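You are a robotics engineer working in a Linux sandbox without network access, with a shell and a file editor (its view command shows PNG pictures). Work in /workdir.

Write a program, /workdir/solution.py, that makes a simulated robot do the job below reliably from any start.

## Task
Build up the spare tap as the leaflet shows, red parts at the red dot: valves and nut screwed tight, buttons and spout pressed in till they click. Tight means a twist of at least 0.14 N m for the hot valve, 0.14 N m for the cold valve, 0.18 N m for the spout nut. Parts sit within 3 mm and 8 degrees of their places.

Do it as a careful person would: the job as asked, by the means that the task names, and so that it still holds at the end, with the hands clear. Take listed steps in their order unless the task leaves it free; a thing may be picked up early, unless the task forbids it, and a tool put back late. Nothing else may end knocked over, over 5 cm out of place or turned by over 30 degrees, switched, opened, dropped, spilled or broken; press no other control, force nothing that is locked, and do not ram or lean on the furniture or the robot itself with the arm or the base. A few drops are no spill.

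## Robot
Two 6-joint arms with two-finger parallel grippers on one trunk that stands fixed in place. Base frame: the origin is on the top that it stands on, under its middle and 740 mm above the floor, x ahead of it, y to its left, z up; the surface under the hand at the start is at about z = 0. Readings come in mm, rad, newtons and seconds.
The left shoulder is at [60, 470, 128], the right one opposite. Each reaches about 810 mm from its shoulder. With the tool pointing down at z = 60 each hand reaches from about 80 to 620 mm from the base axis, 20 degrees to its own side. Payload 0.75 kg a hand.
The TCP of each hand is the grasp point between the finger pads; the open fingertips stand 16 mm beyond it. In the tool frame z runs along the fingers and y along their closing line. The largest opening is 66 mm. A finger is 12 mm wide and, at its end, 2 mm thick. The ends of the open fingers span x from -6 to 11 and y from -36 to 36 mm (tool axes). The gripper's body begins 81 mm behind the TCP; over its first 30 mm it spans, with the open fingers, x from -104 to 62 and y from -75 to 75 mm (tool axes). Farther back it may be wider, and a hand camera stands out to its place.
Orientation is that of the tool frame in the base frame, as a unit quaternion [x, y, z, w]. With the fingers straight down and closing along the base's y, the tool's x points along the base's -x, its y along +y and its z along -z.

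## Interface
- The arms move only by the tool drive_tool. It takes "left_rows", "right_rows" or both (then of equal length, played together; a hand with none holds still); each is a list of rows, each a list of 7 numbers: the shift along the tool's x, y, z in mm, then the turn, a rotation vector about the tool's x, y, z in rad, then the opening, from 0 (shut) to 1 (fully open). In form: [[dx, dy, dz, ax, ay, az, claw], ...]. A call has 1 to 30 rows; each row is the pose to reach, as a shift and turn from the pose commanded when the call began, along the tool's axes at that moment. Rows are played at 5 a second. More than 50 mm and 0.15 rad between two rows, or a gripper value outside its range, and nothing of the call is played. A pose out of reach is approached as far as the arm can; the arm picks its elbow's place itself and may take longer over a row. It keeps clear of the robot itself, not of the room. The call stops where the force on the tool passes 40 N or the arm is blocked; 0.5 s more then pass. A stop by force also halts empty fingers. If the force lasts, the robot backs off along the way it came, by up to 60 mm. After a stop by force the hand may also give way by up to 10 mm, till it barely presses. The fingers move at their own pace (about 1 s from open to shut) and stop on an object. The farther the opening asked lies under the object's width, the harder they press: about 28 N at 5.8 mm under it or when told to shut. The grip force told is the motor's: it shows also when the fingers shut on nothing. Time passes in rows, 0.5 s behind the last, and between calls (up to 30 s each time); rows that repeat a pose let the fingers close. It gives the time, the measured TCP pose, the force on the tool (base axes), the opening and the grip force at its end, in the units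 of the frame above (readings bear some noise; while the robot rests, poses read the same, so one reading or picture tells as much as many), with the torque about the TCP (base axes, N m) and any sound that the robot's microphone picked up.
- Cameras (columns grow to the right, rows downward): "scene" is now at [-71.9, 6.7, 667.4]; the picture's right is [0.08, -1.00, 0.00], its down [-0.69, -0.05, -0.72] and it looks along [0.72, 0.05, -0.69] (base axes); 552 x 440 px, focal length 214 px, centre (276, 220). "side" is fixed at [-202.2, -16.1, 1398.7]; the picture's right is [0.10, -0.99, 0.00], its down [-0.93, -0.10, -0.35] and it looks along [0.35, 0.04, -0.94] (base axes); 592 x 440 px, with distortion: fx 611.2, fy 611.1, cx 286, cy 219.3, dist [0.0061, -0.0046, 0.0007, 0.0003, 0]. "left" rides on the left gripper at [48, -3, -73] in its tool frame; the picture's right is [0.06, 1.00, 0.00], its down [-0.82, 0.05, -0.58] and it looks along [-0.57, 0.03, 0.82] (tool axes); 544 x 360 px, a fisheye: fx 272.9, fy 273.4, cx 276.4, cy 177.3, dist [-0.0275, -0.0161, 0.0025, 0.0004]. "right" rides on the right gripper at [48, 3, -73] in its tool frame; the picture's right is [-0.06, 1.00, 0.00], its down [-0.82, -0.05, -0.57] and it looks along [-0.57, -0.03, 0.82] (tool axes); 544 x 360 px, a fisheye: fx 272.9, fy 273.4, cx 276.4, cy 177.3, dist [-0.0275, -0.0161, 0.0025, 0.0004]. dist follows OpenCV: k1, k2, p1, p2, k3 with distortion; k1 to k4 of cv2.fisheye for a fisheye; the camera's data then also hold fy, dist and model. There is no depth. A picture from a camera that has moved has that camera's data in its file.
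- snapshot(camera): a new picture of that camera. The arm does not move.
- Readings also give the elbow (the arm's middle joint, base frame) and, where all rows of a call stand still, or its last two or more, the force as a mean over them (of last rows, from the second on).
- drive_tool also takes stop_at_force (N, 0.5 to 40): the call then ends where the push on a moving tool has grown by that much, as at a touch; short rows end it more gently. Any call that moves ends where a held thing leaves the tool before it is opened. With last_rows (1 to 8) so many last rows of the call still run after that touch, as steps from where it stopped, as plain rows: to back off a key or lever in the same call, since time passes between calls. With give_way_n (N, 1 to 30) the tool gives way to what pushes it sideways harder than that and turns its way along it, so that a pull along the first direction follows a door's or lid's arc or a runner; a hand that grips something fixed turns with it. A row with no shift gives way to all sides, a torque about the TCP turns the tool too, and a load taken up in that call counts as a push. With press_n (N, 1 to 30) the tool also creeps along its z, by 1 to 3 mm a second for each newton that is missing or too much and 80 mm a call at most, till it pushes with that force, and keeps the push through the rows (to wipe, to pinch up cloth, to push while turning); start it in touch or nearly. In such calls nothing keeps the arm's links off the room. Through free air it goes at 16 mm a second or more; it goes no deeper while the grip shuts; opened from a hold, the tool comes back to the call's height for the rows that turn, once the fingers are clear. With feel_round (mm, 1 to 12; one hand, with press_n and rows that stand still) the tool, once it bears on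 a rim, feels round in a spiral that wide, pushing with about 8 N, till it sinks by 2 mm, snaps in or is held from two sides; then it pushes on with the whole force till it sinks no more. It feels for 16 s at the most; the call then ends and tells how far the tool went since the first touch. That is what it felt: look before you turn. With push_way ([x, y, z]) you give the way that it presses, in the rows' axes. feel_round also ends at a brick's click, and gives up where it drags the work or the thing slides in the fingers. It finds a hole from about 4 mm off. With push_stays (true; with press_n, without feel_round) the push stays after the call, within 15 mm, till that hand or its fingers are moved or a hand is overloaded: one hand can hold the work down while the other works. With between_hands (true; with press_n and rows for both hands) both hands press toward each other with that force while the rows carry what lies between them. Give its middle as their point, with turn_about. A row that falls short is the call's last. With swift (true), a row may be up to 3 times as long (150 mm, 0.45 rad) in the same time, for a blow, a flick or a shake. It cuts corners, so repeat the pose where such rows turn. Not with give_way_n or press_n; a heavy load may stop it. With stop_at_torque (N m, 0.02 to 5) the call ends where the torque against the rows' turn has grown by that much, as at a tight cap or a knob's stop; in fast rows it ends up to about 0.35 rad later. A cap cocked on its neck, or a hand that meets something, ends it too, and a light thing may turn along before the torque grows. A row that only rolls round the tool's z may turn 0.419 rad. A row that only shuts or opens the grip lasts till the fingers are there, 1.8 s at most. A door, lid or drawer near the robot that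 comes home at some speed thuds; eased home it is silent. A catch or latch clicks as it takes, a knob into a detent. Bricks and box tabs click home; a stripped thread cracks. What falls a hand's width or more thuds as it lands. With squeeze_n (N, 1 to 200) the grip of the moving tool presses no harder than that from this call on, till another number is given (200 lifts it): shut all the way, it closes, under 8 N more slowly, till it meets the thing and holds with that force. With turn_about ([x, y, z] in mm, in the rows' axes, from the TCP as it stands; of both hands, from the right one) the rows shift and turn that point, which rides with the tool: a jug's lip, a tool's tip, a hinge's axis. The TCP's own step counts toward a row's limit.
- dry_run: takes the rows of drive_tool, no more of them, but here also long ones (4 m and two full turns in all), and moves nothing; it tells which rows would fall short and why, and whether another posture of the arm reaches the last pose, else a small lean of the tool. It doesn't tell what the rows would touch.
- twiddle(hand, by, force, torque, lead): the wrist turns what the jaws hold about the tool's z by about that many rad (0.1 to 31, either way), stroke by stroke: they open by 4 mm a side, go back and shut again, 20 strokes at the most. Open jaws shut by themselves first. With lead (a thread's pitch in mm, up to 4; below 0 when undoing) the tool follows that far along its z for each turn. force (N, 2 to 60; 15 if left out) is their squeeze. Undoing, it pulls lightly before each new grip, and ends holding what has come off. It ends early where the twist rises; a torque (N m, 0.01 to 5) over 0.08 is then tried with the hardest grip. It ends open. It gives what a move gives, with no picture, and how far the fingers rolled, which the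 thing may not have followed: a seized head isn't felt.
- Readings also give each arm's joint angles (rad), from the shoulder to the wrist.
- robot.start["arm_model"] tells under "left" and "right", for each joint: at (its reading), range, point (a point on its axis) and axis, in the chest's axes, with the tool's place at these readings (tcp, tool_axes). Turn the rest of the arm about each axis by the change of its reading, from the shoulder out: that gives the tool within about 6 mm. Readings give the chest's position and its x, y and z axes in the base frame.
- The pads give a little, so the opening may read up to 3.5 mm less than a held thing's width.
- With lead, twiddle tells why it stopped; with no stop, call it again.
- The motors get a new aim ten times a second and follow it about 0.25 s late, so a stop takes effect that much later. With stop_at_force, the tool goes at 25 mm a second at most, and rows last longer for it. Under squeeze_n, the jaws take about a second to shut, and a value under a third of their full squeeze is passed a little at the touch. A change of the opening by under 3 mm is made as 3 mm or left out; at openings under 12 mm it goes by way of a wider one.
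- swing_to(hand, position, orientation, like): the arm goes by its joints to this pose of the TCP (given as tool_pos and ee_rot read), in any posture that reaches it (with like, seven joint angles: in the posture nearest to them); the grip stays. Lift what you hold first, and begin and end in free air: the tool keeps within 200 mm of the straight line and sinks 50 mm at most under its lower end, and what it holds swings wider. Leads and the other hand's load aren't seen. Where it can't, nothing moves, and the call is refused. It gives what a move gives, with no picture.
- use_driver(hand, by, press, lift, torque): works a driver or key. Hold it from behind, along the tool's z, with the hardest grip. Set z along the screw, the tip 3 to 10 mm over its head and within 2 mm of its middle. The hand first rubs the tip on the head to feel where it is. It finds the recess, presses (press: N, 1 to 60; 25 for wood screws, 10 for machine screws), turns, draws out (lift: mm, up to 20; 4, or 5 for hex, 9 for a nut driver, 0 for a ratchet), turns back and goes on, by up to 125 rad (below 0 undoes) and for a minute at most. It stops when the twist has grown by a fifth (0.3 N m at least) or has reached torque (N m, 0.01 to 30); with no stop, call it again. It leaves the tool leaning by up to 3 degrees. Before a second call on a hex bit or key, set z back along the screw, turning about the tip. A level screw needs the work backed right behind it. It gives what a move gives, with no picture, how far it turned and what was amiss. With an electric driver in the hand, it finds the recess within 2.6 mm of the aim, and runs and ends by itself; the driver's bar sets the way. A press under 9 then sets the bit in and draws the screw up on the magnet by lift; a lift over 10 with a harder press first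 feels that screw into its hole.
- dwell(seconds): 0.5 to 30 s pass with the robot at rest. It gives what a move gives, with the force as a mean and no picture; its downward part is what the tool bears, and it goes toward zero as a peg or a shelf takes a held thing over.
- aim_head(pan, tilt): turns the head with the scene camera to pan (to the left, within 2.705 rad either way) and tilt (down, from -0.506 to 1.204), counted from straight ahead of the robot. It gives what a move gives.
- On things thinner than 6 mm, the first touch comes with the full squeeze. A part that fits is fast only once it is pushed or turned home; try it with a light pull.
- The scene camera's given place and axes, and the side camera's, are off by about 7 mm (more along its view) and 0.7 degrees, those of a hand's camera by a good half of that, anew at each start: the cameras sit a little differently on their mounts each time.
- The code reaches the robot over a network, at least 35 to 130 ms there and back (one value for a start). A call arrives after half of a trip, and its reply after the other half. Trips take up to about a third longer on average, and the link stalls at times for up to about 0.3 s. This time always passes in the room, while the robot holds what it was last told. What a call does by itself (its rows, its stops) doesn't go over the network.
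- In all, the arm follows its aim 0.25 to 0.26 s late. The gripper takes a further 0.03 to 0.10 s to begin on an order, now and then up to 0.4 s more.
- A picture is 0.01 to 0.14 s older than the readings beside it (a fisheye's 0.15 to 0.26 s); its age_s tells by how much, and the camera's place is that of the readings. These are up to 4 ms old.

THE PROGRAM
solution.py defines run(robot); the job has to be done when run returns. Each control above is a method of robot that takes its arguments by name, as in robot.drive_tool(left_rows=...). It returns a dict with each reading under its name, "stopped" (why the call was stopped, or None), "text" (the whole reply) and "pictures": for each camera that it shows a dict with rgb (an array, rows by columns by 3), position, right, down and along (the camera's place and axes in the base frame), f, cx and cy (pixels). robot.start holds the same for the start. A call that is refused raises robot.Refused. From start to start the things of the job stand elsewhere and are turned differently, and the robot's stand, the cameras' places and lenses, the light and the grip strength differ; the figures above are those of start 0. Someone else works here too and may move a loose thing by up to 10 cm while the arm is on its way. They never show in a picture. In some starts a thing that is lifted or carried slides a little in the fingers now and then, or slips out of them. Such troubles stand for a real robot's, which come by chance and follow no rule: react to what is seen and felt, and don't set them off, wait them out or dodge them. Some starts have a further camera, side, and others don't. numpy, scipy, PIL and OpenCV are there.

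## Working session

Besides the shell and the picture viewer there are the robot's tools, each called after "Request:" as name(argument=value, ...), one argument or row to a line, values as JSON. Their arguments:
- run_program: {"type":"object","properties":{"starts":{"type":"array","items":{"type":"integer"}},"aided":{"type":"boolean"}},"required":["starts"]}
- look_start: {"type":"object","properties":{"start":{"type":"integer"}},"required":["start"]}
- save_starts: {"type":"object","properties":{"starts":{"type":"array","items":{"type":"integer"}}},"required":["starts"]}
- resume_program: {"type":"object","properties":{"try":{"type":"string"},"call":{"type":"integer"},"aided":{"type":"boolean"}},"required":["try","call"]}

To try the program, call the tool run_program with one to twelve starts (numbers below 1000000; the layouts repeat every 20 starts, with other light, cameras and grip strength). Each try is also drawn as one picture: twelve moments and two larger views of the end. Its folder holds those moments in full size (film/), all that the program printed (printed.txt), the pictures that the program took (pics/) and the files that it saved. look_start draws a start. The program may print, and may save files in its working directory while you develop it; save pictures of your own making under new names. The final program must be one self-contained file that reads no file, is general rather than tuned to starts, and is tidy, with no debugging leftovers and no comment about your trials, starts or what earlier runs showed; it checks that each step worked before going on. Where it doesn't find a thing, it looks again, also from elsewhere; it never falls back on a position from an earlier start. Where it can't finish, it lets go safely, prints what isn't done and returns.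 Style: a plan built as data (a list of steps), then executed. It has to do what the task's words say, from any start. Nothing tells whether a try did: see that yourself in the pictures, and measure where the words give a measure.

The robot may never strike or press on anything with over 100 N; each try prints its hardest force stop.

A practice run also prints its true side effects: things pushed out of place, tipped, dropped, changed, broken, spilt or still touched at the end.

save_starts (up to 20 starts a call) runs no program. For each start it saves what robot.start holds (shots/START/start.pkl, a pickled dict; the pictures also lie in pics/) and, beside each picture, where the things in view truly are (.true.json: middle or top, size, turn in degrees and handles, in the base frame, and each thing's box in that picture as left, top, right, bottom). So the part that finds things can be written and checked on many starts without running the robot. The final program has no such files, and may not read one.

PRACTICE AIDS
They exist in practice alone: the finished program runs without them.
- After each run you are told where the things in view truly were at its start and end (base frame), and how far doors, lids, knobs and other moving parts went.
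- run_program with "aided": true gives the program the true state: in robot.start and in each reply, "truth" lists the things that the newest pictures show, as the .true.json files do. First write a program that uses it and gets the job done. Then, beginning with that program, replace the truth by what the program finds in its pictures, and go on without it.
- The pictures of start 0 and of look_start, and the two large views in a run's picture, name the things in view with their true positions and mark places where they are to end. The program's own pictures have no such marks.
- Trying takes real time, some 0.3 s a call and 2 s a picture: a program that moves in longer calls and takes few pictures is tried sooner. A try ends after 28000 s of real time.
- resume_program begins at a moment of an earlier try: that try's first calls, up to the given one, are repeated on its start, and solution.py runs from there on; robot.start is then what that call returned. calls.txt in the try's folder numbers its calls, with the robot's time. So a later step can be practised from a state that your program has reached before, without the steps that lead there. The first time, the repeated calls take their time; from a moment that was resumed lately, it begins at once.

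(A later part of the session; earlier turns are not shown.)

```bash
cd /workdir && cat src/a_geometry.py src/b_picture.py
```

```text
import cv2
import numpy as np
from scipy.linalg import block_diag
from scipy.ndimage import gaussian_filter1d, maximum_filter
from scipy.spatial import ConvexHull
from scipy.spatial.transform import Rotation

# ---------------------------------------------------------------------------
# Poses: 4 x 4 matrices, in mm
# ---------------------------------------------------------------------------

X, Y, Z = np.eye(3)


def rot(vector):
    return cv2.Rodrigues(np.array(vector, float))[0]


def rotvec(matrix):
    return Rotation.from_matrix(matrix[:3, :3]).as_rotvec()


def pose(place=(0, 0, 0), axes=None):
    result = np.eye(4)
    result[:3, 3] = place
    if axes is not None:
        result[:3, :3] = axes[:3, :3]
    return result


def inverse(p):
    return pose(-p[:3, :3].T @ p[:3, 3], p[:3, :3].T)


def apply(p, points):
    return np.asarray(points, float) @ p[:3, :3].T + p[:3, 3]


def unit(v):
    return v / (np.linalg.norm(v, axis=-1, keepdims=True) + 1e-12)


def nudge(step, about):
    """The motion that turns by step[3:] about a point and then shifts by step[:3]."""
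    turn = rot(step[3:])
    return pose(about + step[:3] - turn @ about, turn)


def step_to(start, end):
    """The shift and the turn that lead from one pose to another."""
    return np.r_[end[:3, 3] - start[:3, 3], rotvec(end[:3, :3] @ start[:3, :3].T)]


def stepped(start, step):
    return nudge(step, start[:3, 3]) @ start


def turn_onto(a, b):
    """The least rotation that takes the direction a to the direction b."""
    axis = np.cross(a, b)
    return rot(unit(axis) * np.arctan2(np.linalg.norm(axis), a @ b))


def along(place, direction):
    """A pose at a place with its z axis in a direction."""
    return pose(place, turn_onto(Z, unit(np.array(direction, float))))


def angle_between(a, b):
    return float(np.arctan2(np.linalg.norm(np.cross(a, b)), a @ b))


def wrap(angle, period=2 * np.pi):
    return (angle + period / 2) % period - period / 2


def heading(direction):
    return float(np.arctan2(direction[1], direction[0]))


# ---------------------------------------------------------------------------
# Solids: each tells the edges that it shows to an eye, and what it hides
# ---------------------------------------------------------------------------

def line_samples(a, b, outward, eye, spacing):
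    """Rows of (point, tangent, outward) along a straight edge, about evenly spread for the eye."""
    count = int(np.clip(angle_between(a - eye, b - eye) / spacing, 1, 60))
    share = ((np.arange(count) + 0.5) / count)[:, None]
    near, far = np.linalg.norm(a - eye), np.linalg.norm(b - eye)
    share = share * near / (share * near + (1 - share) * far)
    return np.hstack([a + share * (b - a), np.tile(np.r_[unit(b - a), outward], (count, 1))])


class Turned:
    """A solid of revolution about its z axis.

    The profile is a list of (radius, height), running up the outside and down the inside;
    a third number marks a corner that shows as a rim.
    """

    def __init__(self, profile, frame=None, outline=True):
        self.frame = np.eye(4) if frame is None else frame
        self.outline = outline
        self.corners = np.array([corner[:2] for corner in profile], float)
        self.rims = [i for i, corner in enumerate(profile) if len(corner) > 2]
        run = np.roll(self.corners, -1, 0) - self.corners
        self.normals = unit(np.c_[run[:, 1], -run[:, 0]])
        low, high = self.corners[:, 1].min(), self.corners[:, 1].max()
        self.middle = np.array([0, 0, (low + high) / 2])
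        self.size = np.hypot(self.corners[:, 0].max(), (high - low) / 2)

    def edges(self, eye, spacing):
        found = []
        for i in self.rims:
            r, z = self.corners[i]
            count = int(np.clip(2 * np.pi * r / np.linalg.norm(eye - z * Z) / spacing, 8, 96))
            a = np.arange(count) * 2 * np.pi / count
            radial = np.c_[np.cos(a), np.sin(a), np.zeros(count)]
            out = unit(self.normals[i] + self.normals[i - 1])
            found.append(np.hstack([r * radial + z * Z, np.cross(Z, radial), out[0] * radial + out[1] * Z]))
        if self.outline:
            reach = np.hypot(eye[0], eye[1])
            for (r0, z0), (r1, z1), (nr, nz) in zip(self.corners, self.corners[1:], self.normals):
                if nr > 0.5 and abs(z1 - z0) > 1.9 and reach > 1e-6:
                    cosine = (nr * r0 + nz * (z0 - eye[2])) / (nr * reach)
                    for side in (-1, 1) if abs(cosine) < 0.95 else ():
                        a = heading(eye) + side * np.arccos(cosine)
                        radial = np.array([np.cos(a), np.sin(a), 0])
                        found.append(line_samples(r0 * radial + z0 * Z, r1 * radial + z1 * Z,
                                                  nr * radial + nz * Z, eye, spacing))
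        return found

    def hides(self, eye, points):
        run = eye - points
        r0, z0 = self.corners.T
        r1, z1 = np.roll(self.corners, -1, 0).T
        z1 = np.where(abs(z1 - z0) < 1e-3, z0 + 1e-3, z1)
        slope = (r1 - r0) / (z1 - z0)
        start, growth = r0 + slope * (points[:, 2:] - z0), slope * run[:, 2:]
        a = (run[:, :2] ** 2).sum(1)[:, None] - growth ** 2
        b = (points[:, :2] * run[:, :2]).sum(1)[:, None] - start * growth
        c = (points[:, :2] ** 2).sum(1)[:, None] - start ** 2
        square = b * b - a * c
        root = np.sqrt(np.maximum(square, 0))
        hidden = np.zeros(len(points), bool)
        for sign in (-1, 1):
            t = (sign * root - b) / np.where(abs(a) < 1e-9, 1e-9, a)
            share = (points[:, 2:] + t * run[:, 2:] - z0) / (z1 - z0)
            hidden |= ((square > 0) & (t > 0) & (t < 1) & (share >= 0) & (share <= 1)).any(1)
        return hidden


class Ball:
    def __init__(self, middle, radius):
        self.frame, self.middle, self.size = pose(middle), np.zeros(3), radius
        self.corners = np.array([[radius, 0.0]])

    def edges(self, eye, spacing):
        distance = np.linalg.norm(eye)
        a = np.arange(16) * np.pi / 8
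        sine = min(self.size / distance, 1)
        axes = turn_onto(Z, eye / distance)
        radial = np.c_[np.cos(a), np.sin(a), np.zeros(16)]
        outward = radial * np.sqrt(1 - sine ** 2) + sine * Z
        return [np.hstack([v @ axes.T for v in (self.size * outward, np.cross(Z, radial), outward)])]

    def hides(self, eye, points):
        way = unit(eye - points)
        depth = (points * way).sum(1)
        return (depth < 0) & ((points ** 2).sum(1) - depth ** 2 < self.size ** 2)


class Block:
    """A convex solid, given by its corners, and the pairs of points between which it shows edges."""

    def __init__(self, corners, lines=(), frame=None):
        self.frame = np.eye(4) if frame is None else frame
        self.corners = np.array(corners, float)
        self.planes = np.unique(ConvexHull(self.corners).equations.round(6), axis=0)
        self.middle = self.corners.mean(0)
        self.size = np.linalg.norm(self.corners - self.middle, axis=1).max()
        self.lines = []
        for a, b in np.array(lines, float).reshape(-1, 2, 3):
            touching = abs(self.planes @ np.r_[(a + b) / 2, 1]) < 1e-3
            self.lines.append((a, b, unit(self.planes[touching, :3].sum(0))))

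    def edges(self, eye, spacing):
        return [line_samples(a, b, outward, eye, 2 * spacing) for a, b, outward in self.lines]

    def hides(self, eye, points):
        outside = points @ self.planes[:, :3].T + self.planes[:, 3]
        rate = (eye - points) @ self.planes[:, :3].T
        t = -outside / np.where(abs(rate) < 1e-9, 1e-9, rate)
        enter = np.where(rate < 0, t, 0).max(1)
        leave = np.where(rate >= 0, t, 1).min(1)
        return np.maximum(enter, 0) < np.minimum(leave, 1)


def prism(outline, low, high, uprights=True):
    top = [(x, y, high) for x, y in outline]
    foot = [(x, y, low) for x, y in outline]
    return Block(top + foot, list(zip(top, top[1:] + top[:1])) + (list(zip(top, foot)) if uprights else []))


def box(x0, x1, y0, y1, low, high, uprights=True):
    return prism([(x0, y0), (x1, y0), (x1, y1), (x0, y1)], low, high, uprights)


def rod(a, b, radius, outline=True):
    a, b = np.array(a, float), np.array(b, float)
    length = np.linalg.norm(b - a)
    return Turned([(0, 0), (radius, 0), (radius, length), (0, length)], along(a, b - a), outline)


def edges_of(solids, place, eye, spacing):
    """Rows of (point, tangent, outward) on the edges of solids that stand at a place."""
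    found = [np.zeros((0, 3, 3))]
    for solid in solids:
        frame = place @ solid.frame
        for rows in solid.edges(apply(inverse(frame), eye), spacing):
            rows = rows.reshape(-1, 3, 3) @ frame[:3, :3].T
            rows[:, 0] += frame[:3, 3]
            found.append(rows)
    return np.concatenate(found)


def hidden_by(solids, place, eye, points):
    hidden = np.zeros(len(points), bool)
    sight = unit(points - eye)
    for solid in solids:
        frame = place @ solid.frame
        middle = apply(frame, solid.middle) - eye
        near = ~hidden & (middle @ middle - (sight @ middle) ** 2 < solid.size ** 2)
        if near.any():
            back = inverse(frame)
            hidden[near] = solid.hides(apply(back, eye), apply(back, points[near]))
    return hidden


# ---------------------------------------------------------------------------
# Pictures, and the fitting of edges to them
# ---------------------------------------------------------------------------

COLOUR_AXES = np.array([[1 / 3, 1 / 3, 1 / 3], [1.0, -1.0, 0.0], [0.35, 0.35, -0.7]], np.float32)
STEP = 0.5  # px between the samples across an edge
SCATTER = np.random.default_rng(0).standard_normal((120000, 6))


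class Picture:
    """A picture of a hand's fisheye camera. eye is the camera's pose; it starts as the robot tells it."""

    def __init__(self, shot):
        self.rgb = np.asarray(shot["rgb"])
        self.focal = np.array([shot["f"], shot["fy"]])
        self.centre = np.array([shot["cx"], shot["cy"]])
        self.bending = [*shot["dist"][::-1], 1]
        axes = np.array([shot["right"], shot["down"], shot["along"]], float).T
        self.eye = pose(shot["position"], Rotation.from_matrix(axes).as_matrix())
        self.smooth = cv2.GaussianBlur(self.rgb.astype(np.float32), (0, 0), 0.6)
        self.tone = np.log(self.smooth + 0.2 * np.median(self.smooth) + 5) @ COLOUR_AXES.T
        self.maps = {}

    def pixels(self, points):
        seen = (points - self.eye[:3, 3]) @ self.eye[:3, :3]
        off = np.hypot(seen[..., :1], seen[..., 1:2]) + 1e-9
        angle = np.arctan2(off, seen[..., 2:])
        bent = angle * np.polyval(self.bending, np.minimum(angle, 1.3) ** 2)
        return seen[..., :2] * (bent / off) * self.focal + self.centre

    def rays(self, pixels):
        flat = (np.asarray(pixels, float) - self.centre) / self.focal
        angle = off = np.linalg.norm(flat, axis=-1, keepdims=True) + 1e-9
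        for _ in range(8):
            angle = off / np.polyval(self.bending, np.minimum(angle, 1.3) ** 2)
        return np.concatenate([flat * np.sin(angle) / off, np.cos(angle)], -1) @ self.eye[:3, :3].T

    def inside(self, pixels, margin=3):
        u, v = pixels[..., 0], pixels[..., 1]
        height, width = self.rgb.shape[:2]
        return ((u >= margin) & (u < width - 1 - margin) & (v >= margin) & (v < height - 1 - margin)
                & (np.hypot(u - self.centre[0], v - self.centre[1]) < 0.93 * self.focal[0]))

    def edge_maps(self, blur):
        """For each of eight directions across an edge, how strong such an edge is near each pixel."""
        if blur not in self.maps:
            gx, gy = (cv2.Sobel(self.tone, cv2.CV_32F, *d, scale=1 / 8) for d in ((1, 0), (0, 1)))
            slope = [np.linalg.norm(float(np.cos(a)) * gx + float(np.sin(a)) * gy, axis=-1)
                     for a in np.arange(8) * np.pi / 8]
            maps = []
            for k in range(8):
                own = np.maximum(slope[k] - 1.3 * slope[k - 4] - 0.006, 0)
                near = cv2.GaussianBlur(own / (own + 0.04), (0, 0), blur)
                maps.append(near - cv2.GaussianBlur(near, (0, 0), 4 * blur))
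            self.maps[blur] = np.array(maps) * (1 + blur)
        return self.maps[blur]

    def sample(self, pixels, image=None):
        pixels = np.asarray(pixels, np.float32)
        return cv2.remap(self.tone if image is None else image, pixels[..., 0], pixels[..., 1],
                         cv2.INTER_LINEAR, borderMode=cv2.BORDER_REPLICATE)


def in_sight(picture, points, scenery):
    """Which points are in the picture and not hidden by the scenery's pairs of solids and place."""
    seen = picture.inside(picture.pixels(points))
    for solids, place in scenery:
        seen[seen] = ~hidden_by(solids, place, picture.eye[:3, 3], points[seen])
    return seen


def visible_edges(picture, solids, place, scenery, spacing=0.012):
    rows = edges_of(solids, place, picture.eye[:3, 3], spacing)
    return rows[in_sight(picture, rows[:, 0] + 0.25 * rows[:, 2], [(solids, place), *scenery])]


def pixel_rates(picture, points, about):
    """How far each point goes in the picture for each of the six parts of a small motion about a place."""
    ways = [np.broadcast_to(axis, points.shape) for axis in (X, Y, Z)]
    ways += [np.cross(axis, points - about) for axis in (X, Y, Z)]
    return (picture.pixels(points + 1e-4 * np.array(ways)) - picture.pixels(points)).transpose(1, 2, 0) / 1e-4


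class Edges:
    """Edge samples in a picture: how strong an edge the picture has at each offset across them."""

    def __init__(self, picture, rows, reach, image=None):
        self.picture, self.points = picture, rows[:, 0]
        self.at = picture.pixels(self.points)
        lengthwise = unit(picture.pixels(self.points + 0.05 * rows[:, 1]) - self.at)
        self.across = lengthwise[:, ::-1] * [1, -1]
        self.offsets = np.arange(-reach, reach + STEP / 2, STEP)
        spots = self.at[:, None] + np.r_[-reach - STEP, self.offsets, reach + STEP][:, None] * self.across[:, None]
        tone = sum(picture.sample(spots + k * lengthwise[:, None], image) for k in (-1.2, 0, 1.2)) / 3
        slope = np.linalg.norm(tone[:, 2:] - tone[:, :-2], axis=-1) / (2 * STEP)
        strength = slope / (slope + 0.06)
        peak = np.maximum(strength - gaussian_filter1d(strength, 2.5 / STEP, axis=1, mode="nearest"), 0)
        self.strength = peak / (peak + 0.12)

    def rates(self, about):
        return (pixel_rates(self.picture, self.points, about) * self.across[..., None]).sum(1)

    def match(self, shifts):
        """The strength of the edge that each sample meets after its shift."""
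        weight = np.exp(-0.5 * ((self.offsets - shifts[:, None]) / 0.7) ** 2)
        return (self.strength * weight).sum(1) / (0.7 / STEP * np.sqrt(2 * np.pi))

    def pull(self, shifts, width):
        """Where the edges near these shifts lie, and how much each of them counts."""
        weight = self.strength ** 2 * np.exp(-0.5 * ((self.offsets - shifts[:, None]) / width) ** 2)
        mass = weight.sum(1)
        return (weight @ self.offsets + 1e-9 * shifts) / (mass + 1e-9), mass / (mass + 0.25)


def settle(edges, rates, prior, expected, widths):
    """The small motion that lays the samples on the picture's edges, and its information matrix.

    prior is the information matrix of the expected motion; widths is the narrowing reach of the pull.
    """
    step = np.zeros(len(prior))
    for width in widths:
        for _ in range(4):
            aims, weight = edges.pull(rates @ step, width)
            weighted = rates.T * weight / (2.0 * width) ** 2
            known = weighted @ rates + prior
            step = np.linalg.solve(known, weighted @ aims + prior @ expected)
    return step, known


def sweep(picture, rows, about, steps, blur):
    """How well the edge samples lie on the picture's edges after each of many motions."""
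    points = rows[:, 0]
    way = picture.pixels(points + 0.05 * rows[:, 1]) - picture.pixels(points)
    kind = np.round(np.arctan2(-way[:, 0], way[:, 1]) / np.pi * 8).astype(int) % 8
    maps = picture.edge_maps(blur)
    scores = []
    for part in np.array_split(steps, 1 + len(steps) * len(points) // 100000):
        turns = Rotation.from_rotvec(part[:, 3:]).as_matrix()
        pixels = picture.pixels((points - about) @ turns.transpose(0, 2, 1) + about + part[:, None, :3])
        u, v = np.clip(np.round(pixels).astype(int), 0, np.array(maps.shape[:0:-1]) - 1).transpose(2, 0, 1)
        scores.append((maps[kind, v, u] * picture.inside(pixels)).mean(1))
    return np.concatenate(scores)


def search(picture, rows, about, doubt):
    """The motion, out of those with the covariance doubt, that lays the samples best on the edges."""
    root = np.linalg.cholesky(doubt)
    blurred = np.sqrt(((pixel_rates(picture, rows[:, 0], about) @ root) ** 2).sum((1, 2)).mean())
    best, reach = np.zeros((1, 6)), 1.3
    while blurred * reach > 1.5:
        blur = 3 if blurred * reach > 12 else 2 if blurred * reach > 5 else 1
        count = int(np.clip(25 * (blurred * reach) ** 2, 800, len(SCATTER)))
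        tried = np.resize(best, (count, 6)) + reach * SCATTER[:count]
        scores = sweep(picture, rows[::1 + len(rows) // 200], about, tried @ root.T, blur)
        scores *= np.exp(-0.008 * (tried ** 2).sum(1))
        best, reach = tried[np.argsort(-scores)[:count // 150]], 0.35 * reach
    return root @ best[0]
```

```bash
cd /workdir && cat src/c_kit.py src/d_arm.py
```

```text
# ---------------------------------------------------------------------------
# The shapes of the kit. A part's origin is the middle of its foot; the
# board's is the middle of its top, and the body's lies under its middle port.
# ---------------------------------------------------------------------------

RIM = "rim"
PORT_Y = 75.0
SPOUT_RADIUS, SPOUT_BEND, SPOUT_STEM = 8.0, 56.5, 125.0


def disc(middle, facing, radius):
    return Turned([(0, -0.5), (radius, -0.5), (radius, 0, RIM), (0, 0)], along(middle, facing))


def board_shape():
    solids = [box(-140, 140, -339.5, 339.5, -24, -1.1, uprights=False), box(-26.3, -9.5, -106.9, 106.9, 0, 15.6)]
    for side in (1, -1):
        solids += [box(-9.5, 46, 94.6 * side, 106.9 * side, 0, 15.6), box(24.5, 43.7, 22.3 * side, 49.8 * side, 0, 26.1)]
    return solids


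def body_shape():
    solids = [Turned([(0, 0), (15, 0), (14.7, 63), (14.7, 64, RIM), (10, 64), (9, 61, RIM), (9, 40), (0, 40)]),
              rod([0, -PORT_Y, 20], [0, PORT_Y, 20], 13.9)]
    for side in (1, -1):
        port = side * PORT_Y * Y
        solids += [
            Turned([(0, 0), (19.1, 0), (19.1, 58.1, RIM), (15, 57.8, RIM), (15, 56), (11, 56), (10.3, 54.9, RIM),
                    (10.3, 30), (0, 30)], pose(port)),
            Turned([(0, 15), (11, 15), (11, 32), (17, 32), (17, 46), (13, 46), (23.5, 62), (23.5, 66), (10, 66),
                    (10, 72), (0, 72)], along(port + 20 * Z, X), outline=False),
            disc(port + [-18.4, 0, 39.8], -X, 5.8), disc([0, 43 * side, 33.9], Z, 4.1)]
    return solids


def valve_shape():
    corners = np.arange(6) * np.pi / 3
    return [Turned([(0, 0), (10, 0), (10, 10.2), (14.1, 10.2), (14.1, 11.7, RIM), (10.4, 11.7), (10.3, 27),
                    (10.4, 37.6, RIM), (8.5, 39.5), (3.7, 39.5), (3.7, 63), (3, 63), (3, 69), (0, 69)]),
            prism(list(zip(13.85 * np.cos(corners), 13.85 * np.sin(corners))), 11.7, 27)]


def head_shape():
    solids = [Turned([(4, 0), (11, 0), (11, 16.4), (11.6, 17.4, RIM), (4.35, 18.3, RIM)], outline=False)]
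    for way in (X, Y, -X, -Y):
        solids += [rod(10 * way + 13.1 * Z, 20.8 * way + 13.1 * Z, 3.2), Ball(24.3 * way + 13.1 * Z, 4.45)]
    return solids


def spout_shape():
    """The neck bends toward -x."""
    bend = [[SPOUT_BEND * (np.cos(a) - 1), 0, SPOUT_STEM + SPOUT_BEND * np.sin(a)] for a in np.linspace(0, np.pi, 19)]
    line = [[0, 0, 0], *bend]
    outlet = Turned([(0, 0), (10.5, 0, RIM), (10.5, 20, RIM), (0, 20)], pose([-2 * SPOUT_BEND, 0, SPOUT_STEM - 20]))
    return [rod(a, b, SPOUT_RADIUS) for a, b in zip(line, line[1:])] + [outlet]


SHAPES = {
    "board": board_shape(),
    "body": body_shape(),
    "jumper": [Turned([(0, 0), (9.05, 0), (9.05, 1, RIM), (9.3, 5.7, RIM), (3.9, 5.7), (3.9, 33.8, RIM), (3, 35.2, RIM),
                       (0, 35.2)])],
    "washer": [Turned([(10.7, 0), (14.5, 0, RIM), (14.7, 2.3, RIM), (10.7, 2.3, RIM)])],
    "valve": valve_shape(),
    "seal": [Turned([(8.5, 0.5), (11, 0), (12.5, 1.8, RIM), (11, 3.6), (9, 3.6), (8.3, 2, RIM)], outline=False)],
    "nut": [Turned([(15, 0), (17.6, 0), (17.9, 15.6, RIM), (16.3, 18.2, RIM), (10.6, 18.4, RIM), (8.7, 16, RIM)])],
    "shroud": [Turned([(17, 0), (19.05, 0), (19.05, 30.9, RIM), (15.9, 34.5, RIM), (4.6, 34.3, RIM)])],
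    "head": head_shape(),
    "button": [Turned([(0, 0), (8.7, 0), (8.7, 0.4, RIM), (8.95, 9.9, RIM), (7.5, 11.5), (0, 11.5)])],
    "spout": spout_shape(),
}

# A finger's outline as the hand's camera sees it; y counts from the finger's tip.
FINGER_LINES = np.array([
    [(8.9, 0.08, 15.7), (-0.6, 0.08, 15.5)], [(-2.05, 0.45, 11.15), (-20.95, 5.63, -41.7)],
    [(10.1, 1.55, 13.6), (16.95, 16.2, -20.65)], [(12.85, 5.8, -45.6), (19.35, 6.65, -52.55)],
    [(16.85, 7.6, -56.3), (6.2, 7.2, -56.5)], [(8.15, 4.2, -26.9), (9.95, 6.45, -40.15)]])
FINGER_BLOCKS = [
    [(10.5, -0.6, 16.7), (-2, -0.6, 16.7), (10.5, 1.5, 16.7), (-2, 1.5, 16.7), (22, 4, -39), (22, 26, -39),
     (-31, 7, -67), (-31, 36, -67), (20, 7, -67)],
    [(x, y, z) for x, z in ((19, -36), (27, -41), (30, -49), (27, -57), (20, -62), (20, -90), (8, -90), (8, -36))
     for y in (4, 36)]]


def finger_shape(opening):
    return [Block((np.array(corners) + Y * opening / 2) * [1, side, 1]) for corners in FINGER_BLOCKS for side in (1, -1)]


def finger_edges(opening):
    lines = [(line + Y * opening / 2) * [1, side, 1] for line in FINGER_LINES for side in (1, -1)]
    return np.vstack([line_samples(a, b, np.zeros(3), np.array([48, 0, -73]), 0.015) for a, b in lines]).reshape(-1, 3, 3)


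# ---------------------------------------------------------------------------
# The arms
# ---------------------------------------------------------------------------

DOWN = np.diag([-1.0, 1.0, -1.0])
FULL_OPENING = 66.0
JOINTS = [0, 1, 3, 4, 5, 6]
FRICTION_LAG = np.array([0.0045, 0.012, 0.010, 0.004, 0.005, 0.004])  # rad that a sliding joint trails its aim
STIFFNESS = np.array([100, 250, 220, 40, 40, 20])  # N m / rad


class Setback(Exception):
    """A step didn't go as it should."""


def spread(shift, turn):
    """A covariance of small motions, from their usual shift (mm) and turn (degrees)."""
    return np.diag(np.r_[np.broadcast_to(shift, 3), np.radians(np.broadcast_to(turn, 3))] ** 2)


class Linkage:
    """An arm's kinematics in the base frame."""

    def __init__(self, model, chest):
        self.rest = np.array(model["at"])[JOINTS]
        self.limits = np.array(model["range"])[JOINTS]
        self.axes = unit(np.array(model["axis"])[JOINTS])
        self.points = np.array(model["point"])[JOINTS] + chest
        tool_axes = Rotation.from_matrix(np.array(model["tool_axes"]).T).as_matrix()
        self.tool = pose(np.array(model["tcp"]) + chest, tool_axes)

    def forward(self, joints):
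        """The tool's pose, and its step for each joint's turn."""
        link, axes, points = np.eye(4), [], []
        for axis, point, angle in zip(self.axes, self.points, joints - self.rest):
            axes.append(link[:3, :3] @ axis)
            points.append(apply(link, point))
            link = link @ nudge(np.r_[0, 0, 0, axis * angle], point)
        tool = link @ self.tool
        return tool, np.hstack([np.cross(axes, tool[:3, 3] - np.array(points)), axes]).T

    def solve(self, goal, joints):
        """The joint angles near the given ones that put the tool at a pose; None if there are none."""
        for _ in range(30):
            tool, rates = self.forward(joints)
            miss = step_to(tool, goal)
            if abs(miss[:3]).max() < 0.01 and abs(miss[3:]).max() < 1e-4:
                return joints
            change = np.linalg.lstsq(rates, miss, rcond=None)[0]
            joints = joints + change / max(1, abs(change).max() / 0.3)
        return None

    def allows(self, joints, margin=0.05):
        return joints is not None and ((joints > self.limits[:, 0] + margin) & (joints < self.limits[:, 1] - margin)).all()


class Calibration:
    """A Kalman filter for where the hands truly are in the board's frame.

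    Its state is a correction to the base's pose and, for each arm, the offsets of its joints,
    the sag of three of them, and a remainder that holds only near the present posture.
    """

    REMAINDER = spread([1.0, 1.0, 0.6], 0.12)

    def __init__(self, base, doubt):
        self.base = base
        self.state = np.zeros(36)
        self.doubt = np.zeros((36, 36))
        self.doubt[:6, :6] = doubt
        for first in (6, 21):
            self.doubt[first:first + 9, first:first + 9] = np.diag(np.radians([1.3] * 6 + [0.4] * 3) ** 2)
            self.doubt[first + 9:first + 15, first + 9:first + 15] = self.REMAINDER

    def stand(self, state=None):
        """The base's pose in the board's frame."""
        return nudge((self.state if state is None else state)[:6], np.zeros(3)) @ self.base

    def bend(self, arm, joints, state):
        own = state[arm.slots]
        load = arm.linkage.forward(joints)[1][2] / 400
        return own[:6] + np.r_[0, own[6] * load[1], own[7] * load[2], 0, own[8] * load[4], 0]

    def tool(self, arm, joints, state=None):
        state = self.state if state is None else state
        bent = arm.linkage.forward(joints + self.bend(arm, joints, state))[0]
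        return self.stand(state) @ stepped(bent, state[arm.slots][9:])

    def joints_for(self, arm, goal, joints):
        goal = stepped(inverse(self.stand()) @ goal, -self.state[arm.slots][9:])
        bent = arm.linkage.solve(goal, joints + self.bend(arm, joints, self.state))
        return None if bent is None else bent - self.bend(arm, bent, self.state)

    def camera_rates(self, arm):
        """The camera's step for a change in each part of the state."""
        eye = self.tool(arm, arm.joints) @ arm.mount
        rates = np.zeros((6, len(self.state)))
        for slot in [*range(6), *arm.slots]:
            state = self.state + 1e-4 * (np.arange(len(self.state)) == slot)
            rates[:, slot] = step_to(eye, self.tool(arm, arm.joints, state) @ arm.mount) / 1e-4
        return rates

    def travel(self, arm, distance):
        keep, slots = np.exp(-distance / 200), arm.slots[9:]
        self.state[slots] *= keep
        self.doubt[slots] *= keep
        self.doubt[:, slots] *= keep
        self.doubt[np.ix_(slots, slots)] += (1 - keep ** 2) * self.REMAINDER + spread(0.1, 0.04)

    def unsettle(self, shift, turn):
        """Allows for the board's having slid by about this much."""
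        self.doubt[:6, :6] += spread([shift, shift, 0], [0, 0, turn])

    def learn(self, rates, step, remaining):
        """Takes in a picture, which moved the camera by step and left it with the covariance remaining."""
        before = rates @ self.doubt @ rates.T
        gain = self.doubt @ rates.T @ np.linalg.inv(before)
        self.state = self.state + gain @ step
        self.doubt = self.doubt - gain @ (before - remaining) @ gain.T


class Arm:
    """An arm's readings and moves. Its poses are the true ones, in the board's frame."""

    def __init__(self, robot, side, calibration):
        self.robot, self.side, self.calibration = robot, side, calibration
        self.slots = np.arange(15) + (6 if side == "left" else 21)
        self.linkage = Linkage(robot.start["arm_model"][side], np.array(robot.start["chest position"]))
        self.joints = None
        self.read(robot.start)
        self.aim = self.joints
        self.opening = self.width
        self.mount = self.find_mount(Picture(robot.start["pictures"][side]))

    def find_mount(self, picture):
        """The camera's pose on the hand, from where it sees the open fingers."""
        told = picture.eye = inverse(self.linkage.forward(self.joints)[0]) @ picture.eye
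        doubt, rows = spread(4.5, 0.3), finger_edges(self.width)
        tips = rows[rows[:, 0, 2] > -25]
        picture.eye = stepped(told, -search(picture, tips, told[:3, 3], spread(4.5, 0.01)))
        plain = 0.5 * picture.smooth @ COLOUR_AXES.T / np.float32(np.percentile(picture.smooth, 70))
        for widths in ((4, 2.5), (2.5, 1.5), (1, 0.8)):
            edges = Edges(picture, rows[picture.inside(picture.pixels(rows[:, 0]))], 10, plain)
            step, _ = settle(edges, -edges.rates(picture.eye[:3, 3]), np.linalg.inv(doubt), step_to(picture.eye, told), widths)
            picture.eye = stepped(picture.eye, step)
        return picture.eye

    def read(self, reply):
        told = pose(reply[f"{self.side}_tool_pos"], Rotation.from_quat(reply[f"{self.side}_ee_rot"]).as_matrix())
        rough = np.array(reply[f"{self.side}_joint angles"])[JOINTS]
        joints = self.linkage.solve(told, rough)
        joints = rough if joints is None else joints
        if self.joints is not None:
            self.calibration.travel(self, abs(joints - self.joints) @ [400, 300, 300, 150, 150, 60])
        self.joints = joints
        self.width = reply[f"{self.side}_grip_width"]
        self.force = np.array(reply[f"{self.side}_ft_force"])
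        self.torque = np.array(reply[f"{self.side}_ft_torque"])
        return reply

    def tool(self):
        return self.calibration.tool(self, self.joints)

    def path(self, goals, pace=35, joints=None):
        """Joint angles along straight lines through the goals, pace mm apart; None if the arm can't follow."""
        joints = self.joints if joints is None else joints
        start, found = self.calibration.tool(self, joints), []
        for goal in goals:
            step = step_to(start, goal)
            count = int(np.ceil(max(np.linalg.norm(step[:3]) / pace, np.linalg.norm(step[3:]) / 0.135, 1)))
            for share in np.arange(1, count + 1) / count:
                joints = self.calibration.joints_for(self, stepped(start, share * step), joints)
                if not self.linkage.allows(joints, 0.01):
                    return None
                found.append(joints)
            start = goal
        return found

    def play(self, aims, **options):
        """Sends the joints' aims as rows."""
        back = inverse(self.linkage.forward(self.aim)[0])
        moves = [back @ self.linkage.forward(aim)[0] for aim in aims]
        rows = [[*move[:3, 3].tolist(), *rotvec(move).tolist(), self.opening / FULL_OPENING] for move in moves]
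        reply = self.read(self.robot.drive_tool(**{f"{self.side}_rows": rows}, **options))
        self.aim = self.joints if reply["stopped"] else aims[-1]
        if "press_n" in options and not reply["stopped"]:
            self.aim = self.joints - self.strain(self.force)
        return reply

    def strain(self, force):
        """How far the joints give under a force on the tool, in the base's axes."""
        return force @ self.linkage.forward(self.joints)[1][:3] / 1000 / STIFFNESS

    def aims_for(self, path, lead=0.8):
        """Aims that run ahead of a path by what the joints' friction holds back."""
        aims, last = [], self.joints
        slack = np.clip(self.aim - self.joints, -FRICTION_LAG, FRICTION_LAG)
        for joints in path:
            wish = np.clip((joints - last) / 0.0015, -1, 1)
            slack = slack + abs(wish) * (np.sign(wish) * np.maximum(lead * FRICTION_LAG, np.sign(wish) * slack) - slack)
            aims.append(joints + slack)
            last = joints
        return aims

    def move(self, *goals, pace=35, rest=1, **options):
        """Goes through the goals in free air."""
        path = self.path(goals, pace)
        if path is None:
            raise Setback(f"the {self.side} arm can't reach that far")
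        aims = self.aims_for(path)
        aims += aims[-1:] * rest
        for first in range(0, len(aims), 30):
            reply = self.play(aims[first:first + 30], **options)
            if reply["stopped"]:
                return reply
        self.aim = self.joints + np.clip(self.aim - self.joints, -FRICTION_LAG, FRICTION_LAG)
        return reply

    def jaws(self, opening, **options):
        self.opening = float(np.clip(opening, 0, FULL_OPENING))
        return self.play([self.aim] * 3, **options)
```

```bash
cd /workdir && cat src/e_bench.py dev/devfoot.py dev/build.sh dev/x2.py dev/lib.py dev/vl.py
```

```text
# ---------------------------------------------------------------------------
# The bench: where the things are, kept up to date from the hands' pictures
# ---------------------------------------------------------------------------

STANDING = spread([0.25, 0.25, 0.05], [0.05, 0.05, 0.1])
IN_HAND = spread([0.5, 0.2, 0.3], [0.7, 1.2, 0.5])


class Thing:
    """A thing's place is in the board's frame or, while an arm holds it, in that tool's frame."""

    def __init__(self, kind, place, doubt, colour=None):
        self.kind, self.colour, self.solids = kind, colour, SHAPES[kind]
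        self.place, self.doubt = place, doubt
        self.holder = None
        self.match = self.samples = 0

    def where(self):
        return self.place if self.holder is None else self.holder.tool() @ self.place

    def put(self, place):
        self.place = place if self.holder is None else inverse(self.holder.tool()) @ place


class Bench:
    def __init__(self, robot):
        self.robot = robot
        self.calibration = Calibration(np.eye(4), spread([1, 1, 2], [0.2, 0.2, 0.2]))
        self.arms = {side: Arm(robot, side, self.calibration) for side in ("left", "right")}
        self.board = Thing("board", np.eye(4), spread(0.01, 0.001))
        self.body = Thing("body", pose([10, 0, 0]), spread([0.5, 0.5, 0.05], [0.05, 0.05, 0.3]))
        self.things = [self.board, self.body]

    def snapshot(self, arm):
        picture = Picture(self.robot.snapshot(camera=arm.side)["pictures"][arm.side])
        picture.eye = arm.tool() @ arm.mount
        return picture

    def scenery(self, arm, picture, but=None):
        tool = picture.eye @ inverse(arm.mount)
        return [(finger_shape(arm.width), tool)] + [
            (thing.solids, tool @ thing.place if thing.holder is arm else thing.where())
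            for thing in self.things if thing is not but]

    def outlines(self, arm, picture, things):
        scenery = self.scenery(arm, picture)
        found = {}
        for thing in things:
            own = 1 + self.things.index(thing)
            rows = visible_edges(picture, *scenery[own], scenery[:own] + scenery[own + 1:])
            if len(rows) >= 6:
                found[thing] = rows
        return found

    def look(self, arm, picture=None):
        """Takes a picture and fits the camera and all things in view to it. Tells how well they match."""
        picture = picture or self.snapshot(arm)
        expected = picture.eye = arm.tool() @ arm.mount
        camera_rates = self.calibration.camera_rates(arm)
        camera_doubt = camera_rates @ self.calibration.doubt @ camera_rates.T
        things = [thing for thing in self.things if thing.holder in (None, arm)]
        for thing in things:
            thing.doubt = thing.doubt + (IN_HAND if thing.holder else STANDING if thing is not self.board else 0)
            thing.match = thing.samples = 0

        firm = [thing for thing in things if not thing.holder and np.trace(thing.doubt[:3, :3]) < 5]
        rows = np.concatenate([np.zeros((0, 3, 3)), *self.outlines(arm, picture, firm).values()])
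        if len(rows) >= 30:
            eye = expected[:3, 3]
            picture.eye = inverse(nudge(search(picture, rows, eye, camera_doubt), eye)) @ expected

        def place_of(thing):
            return picture.eye @ inverse(arm.mount) @ thing.place if thing.holder else thing.place

        def shift(thing, step):
            moved = stepped(place_of(thing), step)
            thing.place = arm.mount @ inverse(picture.eye) @ moved if thing.holder else moved
            gone[thing] = gone[thing] + step

        gone = {thing: np.zeros(6) for thing in things}
        for thing, rows in self.outlines(arm, picture, [t for t in things if t not in firm]).items():
            shift(thing, search(picture, rows, place_of(thing)[:3, 3], thing.doubt))
        for widths in ((3, 2, 1.3), (1.3, 0.9)):
            outlines = self.outlines(arm, picture, things)
            if not outlines:
                return 0
            edges = Edges(picture, np.concatenate(list(outlines.values())), 7)
            owner = np.repeat(np.arange(len(outlines)), [len(rows) for rows in outlines.values()])
            standing = np.array([thing.holder is None for thing in outlines])[owner]
            rates = np.hstack([-edges.rates(picture.eye[:3, 3]) * standing[:, None], np.zeros((len(owner), 6 * len(outlines)))])
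            for i, thing in enumerate(outlines):
                own = pixel_rates(picture, edges.points[owner == i], place_of(thing)[:3, 3])
                rates[owner == i, 6 * i + 6:6 * i + 12] = (own * edges.across[owner == i, :, None]).sum(1)
            prior = block_diag(*[np.linalg.inv(doubt) for doubt in [camera_doubt] + [t.doubt for t in outlines]])
            back = np.concatenate([step_to(picture.eye, expected)] + [-gone[thing] for thing in outlines])
            step, known = settle(edges, rates, prior, back, widths)
            for i, thing in enumerate(outlines):
                shift(thing, step[6 * i + 6:6 * i + 12])
            picture.eye = stepped(picture.eye, step[:6])

        match, remaining = edges.match(rates @ step), np.linalg.inv(known)
        for i, thing in enumerate(outlines):
            thing.doubt = remaining[6 * i + 6:6 * i + 12, 6 * i + 6:6 * i + 12]
            thing.match, thing.samples = match[owner == i].mean(), (owner == i).sum()
        self.calibration.learn(camera_rates, step_to(expected, picture.eye), remaining[:6, :6])
        return match[standing].mean() if standing.any() else 0


# ======================= development only =======================
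import pickle, os, time, copy
np.set_printoptions(precision=2, suppress=True, linewidth=200)
class Rec:
    """robot proxy that logs all calls"""
    def __init__(s, robot, start=None):
        s._r = robot; s.start = start or robot.start; s.Refused = robot.Refused; s.calls = 0; s.log = []; s.truth = robot.start.get('truth'); s.t = 0; s.shot=None
    def __getattr__(s, name):
        f = getattr(s._r, name)
        def call(**kw):
            r = f(**kw); s.calls += 1
            s.log.append((name, kw, {k: v for k, v in r.items() if k not in ('pictures',)}))
            if 'truth' in r: s.truth = r['truth']
            if 't' in r: s.t = r['t']
            if name == 'snapshot': s.shot = r['pictures'][kw['camera']]
            extra = [l for l in r.get('text', '').split('\n') if name != 'snapshot' and l and not l.startswith(('t:', 'left', 'right', 'chest', 'head pan', 'stops so far'))]
            if extra or r.get('stopped'): print(f'   [{s.calls} {name}] ' + ' | '.join(extra), [k for k in r if not k.startswith(('left','right','chest','head','t','stop','pictures'))] or '')
            return r
        return call
def state_of(b):
    return dict(things=[(t.kind, t.colour, t.place.copy(), t.doubt.copy(), t.holder and t.holder.side, float(t.match), int(t.samples)) for t in b.things],
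                arms={k: dict(joints=a.joints.copy(), width=a.width, mount=a.mount.copy(), tool=a.tool(), aim=a.aim.copy(), opening=a.opening) for k, a in b.arms.items()},
                cal=(b.calibration.base.copy(), b.calibration.state.copy(), b.calibration.doubt.copy()))
_look = Bench.look
NL = [0]
def look(self, arm, picture=None, **kw):
    picture = picture or self.snapshot(arm)
    before = state_of(self); e0 = arm.tool(); t0 = time.process_time()
    m = _look(self, arm, picture, **kw)
    d = step_to(e0, arm.tool())
    shot = dict(self.robot.shot); ok, shot['rgb'] = cv2.imencode('.png', picture.rgb)
    pickle.dump(dict(shot=shot, side=arm.side, before=before, after=state_of(self), eye=picture.eye, match=m, truth=self.robot.truth, call=self.robot.calls), open(f'L{NL[0]:03d}.pkl', 'wb'))
    held = [f'| {t.kind} in hand {t.place[:3,3]} tilt {np.degrees(t.place[:2,2])} m{t.match:.2f}/{t.samples}' for t in self.things if t.holder is arm]
    print(f'  look {NL[0]} {arm.side} call {self.robot.calls} match {m:.2f} corr {d[:3]} {np.degrees(d[3:])} tcp {arm.tool()[:3,3]} cpu {time.process_time()-t0:.1f}', *held)
    NL[0] += 1
    return m
Bench.look = look
KINDS = {'valve jumper': 'jumper', 'fibre washer': 'washer', 'valve shroud': 'shroud', 'cross head': 'head', 'spout seal': 'seal', 'hot valve': 'valve', 'index button': 'button', 'cold valve': 'valve', 'spout nut': 'nut'}
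def cheat_survey(b):
    body = [t for t in b.robot.truth if t['name'] == 'mixer body'][0]
    b.calibration.base = pose([37 - body['centre'][0], -body['centre'][1], -24])
    D = spread([0.5, 0.5, 0.05], [0.05, 0.05, 1]); b.P = {}
    for s, side, col in ((1, 'left', 'red'), (-1, 'right', 'blue')):
        for k, x, y, z in [('jumper', -90, 160, 0), ('washer', -90, 100, 10), ('shroud', 55, 165, 0), ('head', 25, 260, 0), ('valve', -15, 175, 1), ('button', -60, 245, 0)]:
            b.P[k, side] = Thing(k, pose([x, s * y, z], rot(Z * np.radians(-20 * s)) if k == 'head' else None), D, col if k in ('valve', 'button') else None)
    b.P['seal'] = Thing('seal', pose([-90, 35, 10]), D); b.P['nut'] = Thing('nut', pose([-90, -35, 0]), D)
    b.P['spout'] = Thing('spout', pose([112, -240, 1], rot([-0.05,0,0])@rot(-Z * np.pi / 2)), spread([1, 1, 1], [2, 2, 4]))
    b.things += list(b.P.values())
def down(p, yaw=0): return pose(p, rot(Z * np.radians(yaw)) @ DOWN)
def show(a, tag='', goal=None):
    T = a.tool(); d = step_to(goal, T) if goal is not None else np.r_[T[:3, 3], rotvec(T[:3, :3] @ DOWN.T)]
    print(f'{tag} t{a.robot.t} {d[:3]} {np.degrees(d[3:])} F{a.force} T{a.torque} w{a.width} lag{1000*(a.aim-a.joints)}')
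def checkpoint(b, name):
    st = state_of(b); st['calls'] = b.robot.calls; st['start'] = b.robot.start; st['NL'] = NL[0]
    st['P'] = {k: b.things.index(t) for k, t in getattr(b, 'P', {}).items() if t in b.things}
    pickle.dump(st, open(f'ck_{name}.pkl', 'wb')); print('checkpoint', name, 'after call', b.robot.calls)
def set_state(b, st):
    b.things = []
    for kind, colour, place, doubt, holder, m, n in st['things']:
        t = Thing(kind, place.copy(), doubt.copy(), colour); t.holder = holder and b.arms[holder]; t.match, t.samples = m, n; b.things.append(t)
    b.board, b.body = b.things[:2]
    for k, a in b.arms.items():
        for f in ('joints', 'width', 'mount', 'aim', 'opening'): setattr(a, f, copy.deepcopy(st['arms'][k][f]))
    b.calibration.base, b.calibration.state, b.calibration.doubt = (x.copy() for x in st['cal'])
def restore(robot, path):
    st = pickle.load(open(path, 'rb'))
    b = Bench(Rec(robot, st['start'])); set_state(b, st); b.robot.calls = st['calls']; NL[0] = st['NL']
    b.P = {k: b.things[i] for k, i in st['P'].items()}
    return b
def run(robot):
    try: experiment(robot)
    finally:
        if RECS: pickle.dump(RECS[-1].log, open('log.pkl', 'wb'))
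RECS = []
_ri = Rec.__init__
def _ri2(s, *a): _ri(s, *a); RECS.append(s)
Rec.__init__ = _ri2

def up(T, dz): return pose([0, 0, dz]) @ T
def truth(b, name):
    print('   truth', [(t['centre'], t['yaw'], t['tilt'], t['foot_top_z']) for t in b.robot.truth if name in t['name']])
def near(a, goal, tol=0.5, tries=4):
    for i in range(tries):
        d = step_to(goal(), a.tool())
        if i and np.hypot(*d[:2]) < tol and abs(d[2]) < 2 * tol: break
        a.move(goal(), rest=0 if np.linalg.norm(d[:3]) < 5 else 1, pace=20)
    show(a, f'   near{i}', goal())
def xpick(b, a, part, tip, opening, dx=3.5, yaw=0, squeeze=200, clear=45, lift=30):
    def goal(dz=0):
        return pose(part.place[:3, 3] + Z * (tip + 15.8 + dz), rot(Z * np.radians(yaw)) @ DOWN) @ pose([-dx, 0, 0])
    a.opening = opening
    T = a.tool(); hi = max(T[2, 3], 135)
    a.move(up(T, hi - T[2, 3]), up(goal(), hi - goal()[2, 3]), goal(clear)); b.look(a)
    a.move(goal(8), pace=20); b.look(a)
    near(a, goal); b.look(a); show(a, 'at grip', goal())
    a.jaws(0, squeeze_n=squeeze); show(a, 'shut', goal()); print('   grip force', b.robot.log[-1][2][a.side + '_gripper_force'])
    part.place = inverse(a.tool()) @ part.place; part.holder = a; part.place[1, 3] = 0; part.doubt = spread([0.7, 0.3, 0.5], [1, 2, 1])
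    b.look(a)
    a.move(up(a.tool(), lift), pace=10); b.look(a); show(a, 'lifted')
def carry_goal(a, part, at, dz, yaw=0, upright=True):
    T = down([0, 0, 0], yaw)
    if upright: T = pose(axes=turn_onto((T @ part.place)[:3, 2], Z)) @ T
    return pose(at() + Z * dz - (T @ part.place)[:3, 3]) @ T
def xcarry(b, a, part, at, dzs, yaw=0, upright=True):
    T = a.tool(); g = carry_goal(a, part, at, dzs[0], yaw, upright); hi = max(T[2, 3], g[2, 3], 135)
    a.move(up(T, hi - T[2, 3]), up(g, hi - g[2, 3]), g); b.look(a)
    for dz in dzs[1:]:
        near(a, lambda: carry_goal(a, part, at, dz, yaw, upright)); b.look(a); rel(part, at)
def rel(part, at, tag=''):
    W = part.where(); print(f'   {tag} {part.kind} rel {W[:3,3]-at()} tilt {np.degrees(W[:2,2])} m{part.match:.2f}/{part.samples}')
def letgo(b, a, part, opening, lift=25, sd=(1.5, 3)):
    part.place = part.where(); part.holder = None; part.doubt = spread(sd[0], sd[1])
    a.jaws(opening); b.look(a); a.move(up(a.tool(), lift), pace=15); a.jaws(60); part.doubt = spread(sd[0], sd[1]); b.look(a)
def port(b, s, z): return lambda: apply(b.body.place, [0, 75 * s, z])
#!/bin/bash
# usage: dev/build.sh dev/exp.py  -> solution.py with the development footer
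cd /workdir
cat src/[a-y]_*.py dev/devfoot.py $1 > solution.py
python3 -m py_compile solution.py
def experiment(robot):
    b = Bench(Rec(robot)); cheat_survey(b)
    L, R = b.arms['left'], b.arms['right']
    for a in (L, R): b.look(a)
    R.move(down([-130, -300, 220])); b.look(R)
    a = L; part = b.P['jumper', 'left']; at = port(b, 1, 58)
    xpick(b, a, part, 28, 30); truth(b, 'jumper')
    xcarry(b, a, part, at, [30, 4, 3]); truth(b, 'jumper')
    checkpoint(b, 'j')
    for dz in (-8, -16, -22, -27, -32):
        r = a.move(carry_goal(a, part, at, dz), pace=3, stop_at_force=5); show(a, 'down'); b.look(a); rel(part, at); truth(b, 'jumper')
        if r['stopped']: break
    letgo(b, a, part, 12); rel(part, at); truth(b, 'jumper')
    checkpoint(b, 'j2')
    part = b.P['washer', 'left']
    xpick(b, a, part, -0.5, 45); truth(b, 'washer')
    xcarry(b, a, part, at, [30, 12, 3, 3]); truth(b, 'washer')
    checkpoint(b, 'w')
    r = a.move(carry_goal(a, part, at, -3), pace=2, stop_at_force=4); show(a, 'down'); b.look(a); rel(part, at); truth(b, 'washer')
    letgo(b, a, part, 36); rel(part, at); truth(b, 'washer')
    checkpoint(b, 'w2')
import glob,pickle,sys,os,time
_src=''.join(open(f).read() for f in sorted(glob.glob('/workdir/src/[a-y]_*.py')))+open('/workdir/dev/devfoot.py').read()
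open('/tmp/_all.py','w').write(_src)
exec(compile(_src,'/tmp/_all.py','exec'))
Bench.look=_look
class Fake:
    Refused=Exception
    def __init__(s,n=0): s.start=pickle.load(open(f'/workdir/shots/{n}/start.pkl','rb'))
_B=[]
def loadlook(f,when='after'):
    r=pickle.load(open(f,'rb')); shot=dict(r['shot']); shot['rgb']=cv2.imdecode(shot['rgb'],1); c=Picture(shot)
    if not _B: _B.append(Bench(Fake()))
    b=copy.copy(_B[0]); b.calibration=copy.copy(b.calibration); b.arms={k:copy.copy(a) for k,a in b.arms.items()}
    for a in b.arms.values(): a.calibration=b.calibration
    set_state(b,r[when]); a=b.arms[r['side']]; c.eye=r['eye'] if when=='after' else a.tool()@a.mount; c.name=f.split('/')[-1][:-4]+' '+r['side']; c.rec=r
    return b,a,c
def loadsnap(f):
    r=pickle.load(open(f,'rb')); h=list(r['pictures'])[0]; c=Picture(r['pictures'][h]); c.truth=r.get('truth'); c.state=r.get('state'); c.hand=h; c.name=f.split('/')[-1][:-4]
    c.told=c.eye.copy()
    return c
def toolpose(st,h): return pose(st[h+'_tool_pos'],Rotation.from_quat(st[h+'_ee_rot']).as_matrix())
def draw(c,rowsets,S=2,crop=None,flip=True,label=None,gamma=0.8):
    rgb=(255*(c.rgb/255.)**gamma).astype(np.uint8)
    im=cv2.resize(rgb,None,fx=S,fy=S,interpolation=cv2.INTER_CUBIC)
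    cols=[(0,255,0),(255,0,255),(0,255,255),(255,255,0)]
    for k,rows in enumerate(rowsets):
        P=rows[:,0] if rows.ndim==3 else rows
        for u in (c.pixels(P)+0.5)*S-0.5:
            if abs(u).max()<5000: cv2.circle(im,tuple(np.round(u*8).astype(int)),7 if S>2 else 4,cols[k%4],-1,cv2.LINE_AA,3)
    if crop: im=im[int(crop[1]*S):int(crop[3]*S),int(crop[0]*S):int(crop[2]*S)]
    im=np.ascontiguousarray(im[::-1,::-1] if flip else im)
    cv2.putText(im,label or getattr(c,'name',''),(3,14),0,0.45,(255,255,0),1,cv2.LINE_AA)
    return im
def overlay(b,a,c,**kw):
    o=b.outlines(a,c,[t for t in b.things if t.holder in(None,a)]); e=[np.zeros((0,3,3))]
    return draw(c,[np.concatenate(e+[r for t,r in o.items() if not t.holder]),np.concatenate(e+[r for t,r in o.items() if t.holder])],**kw)
def sheet(ims,cols,out='/workdir/v/a.png'):
    h=max(i.shape[0] for i in ims); w=max(i.shape[1] for i in ims)
    W=np.zeros((h*((len(ims)+cols-1)//cols),w*cols,3),np.uint8)
    for k,i in enumerate(ims): W[k//cols*h:k//cols*h+i.shape[0],k%cols*w:k%cols*w+i.shape[1]]=i
    cv2.imwrite(out,W[...,::-1])
"""view looks: vl.py run idx... [-c cols] [-s scale] [--crop x0 y0 x1 y1] [-n no overlay]"""
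import argparse
from lib import *
p=argparse.ArgumentParser(); p.add_argument('run'); p.add_argument('idx',nargs='*'); p.add_argument('-c',type=int,default=3); p.add_argument('-s',type=float,default=1.0)
p.add_argument('--crop',nargs=4,type=int); p.add_argument('-n',action='store_true'); p.add_argument('-b',action='store_true'); p.add_argument('-z',action='store_true'); A=p.parse_args()
d=glob.glob(f'/workdir/runs/{int(A.run):03d}_*')[0]; idx=[]
for s in A.idx: idx+=list(range(int(s.split('-')[0]),int(s.split('-')[-1])+1))
if A.z: A.crop=A.crop or (180,20,370,210); A.s=A.s if A.s!=1 else 2
ims=[]
for i in idx:
    b,a,c=loadlook(f'{d}/L{i:03d}.pkl','before' if A.b else 'after')
    ims.append(draw(c,[],S=A.s,crop=A.crop) if A.n else overlay(b,a,c,S=A.s,crop=A.crop))
sheet(ims,A.c)
```

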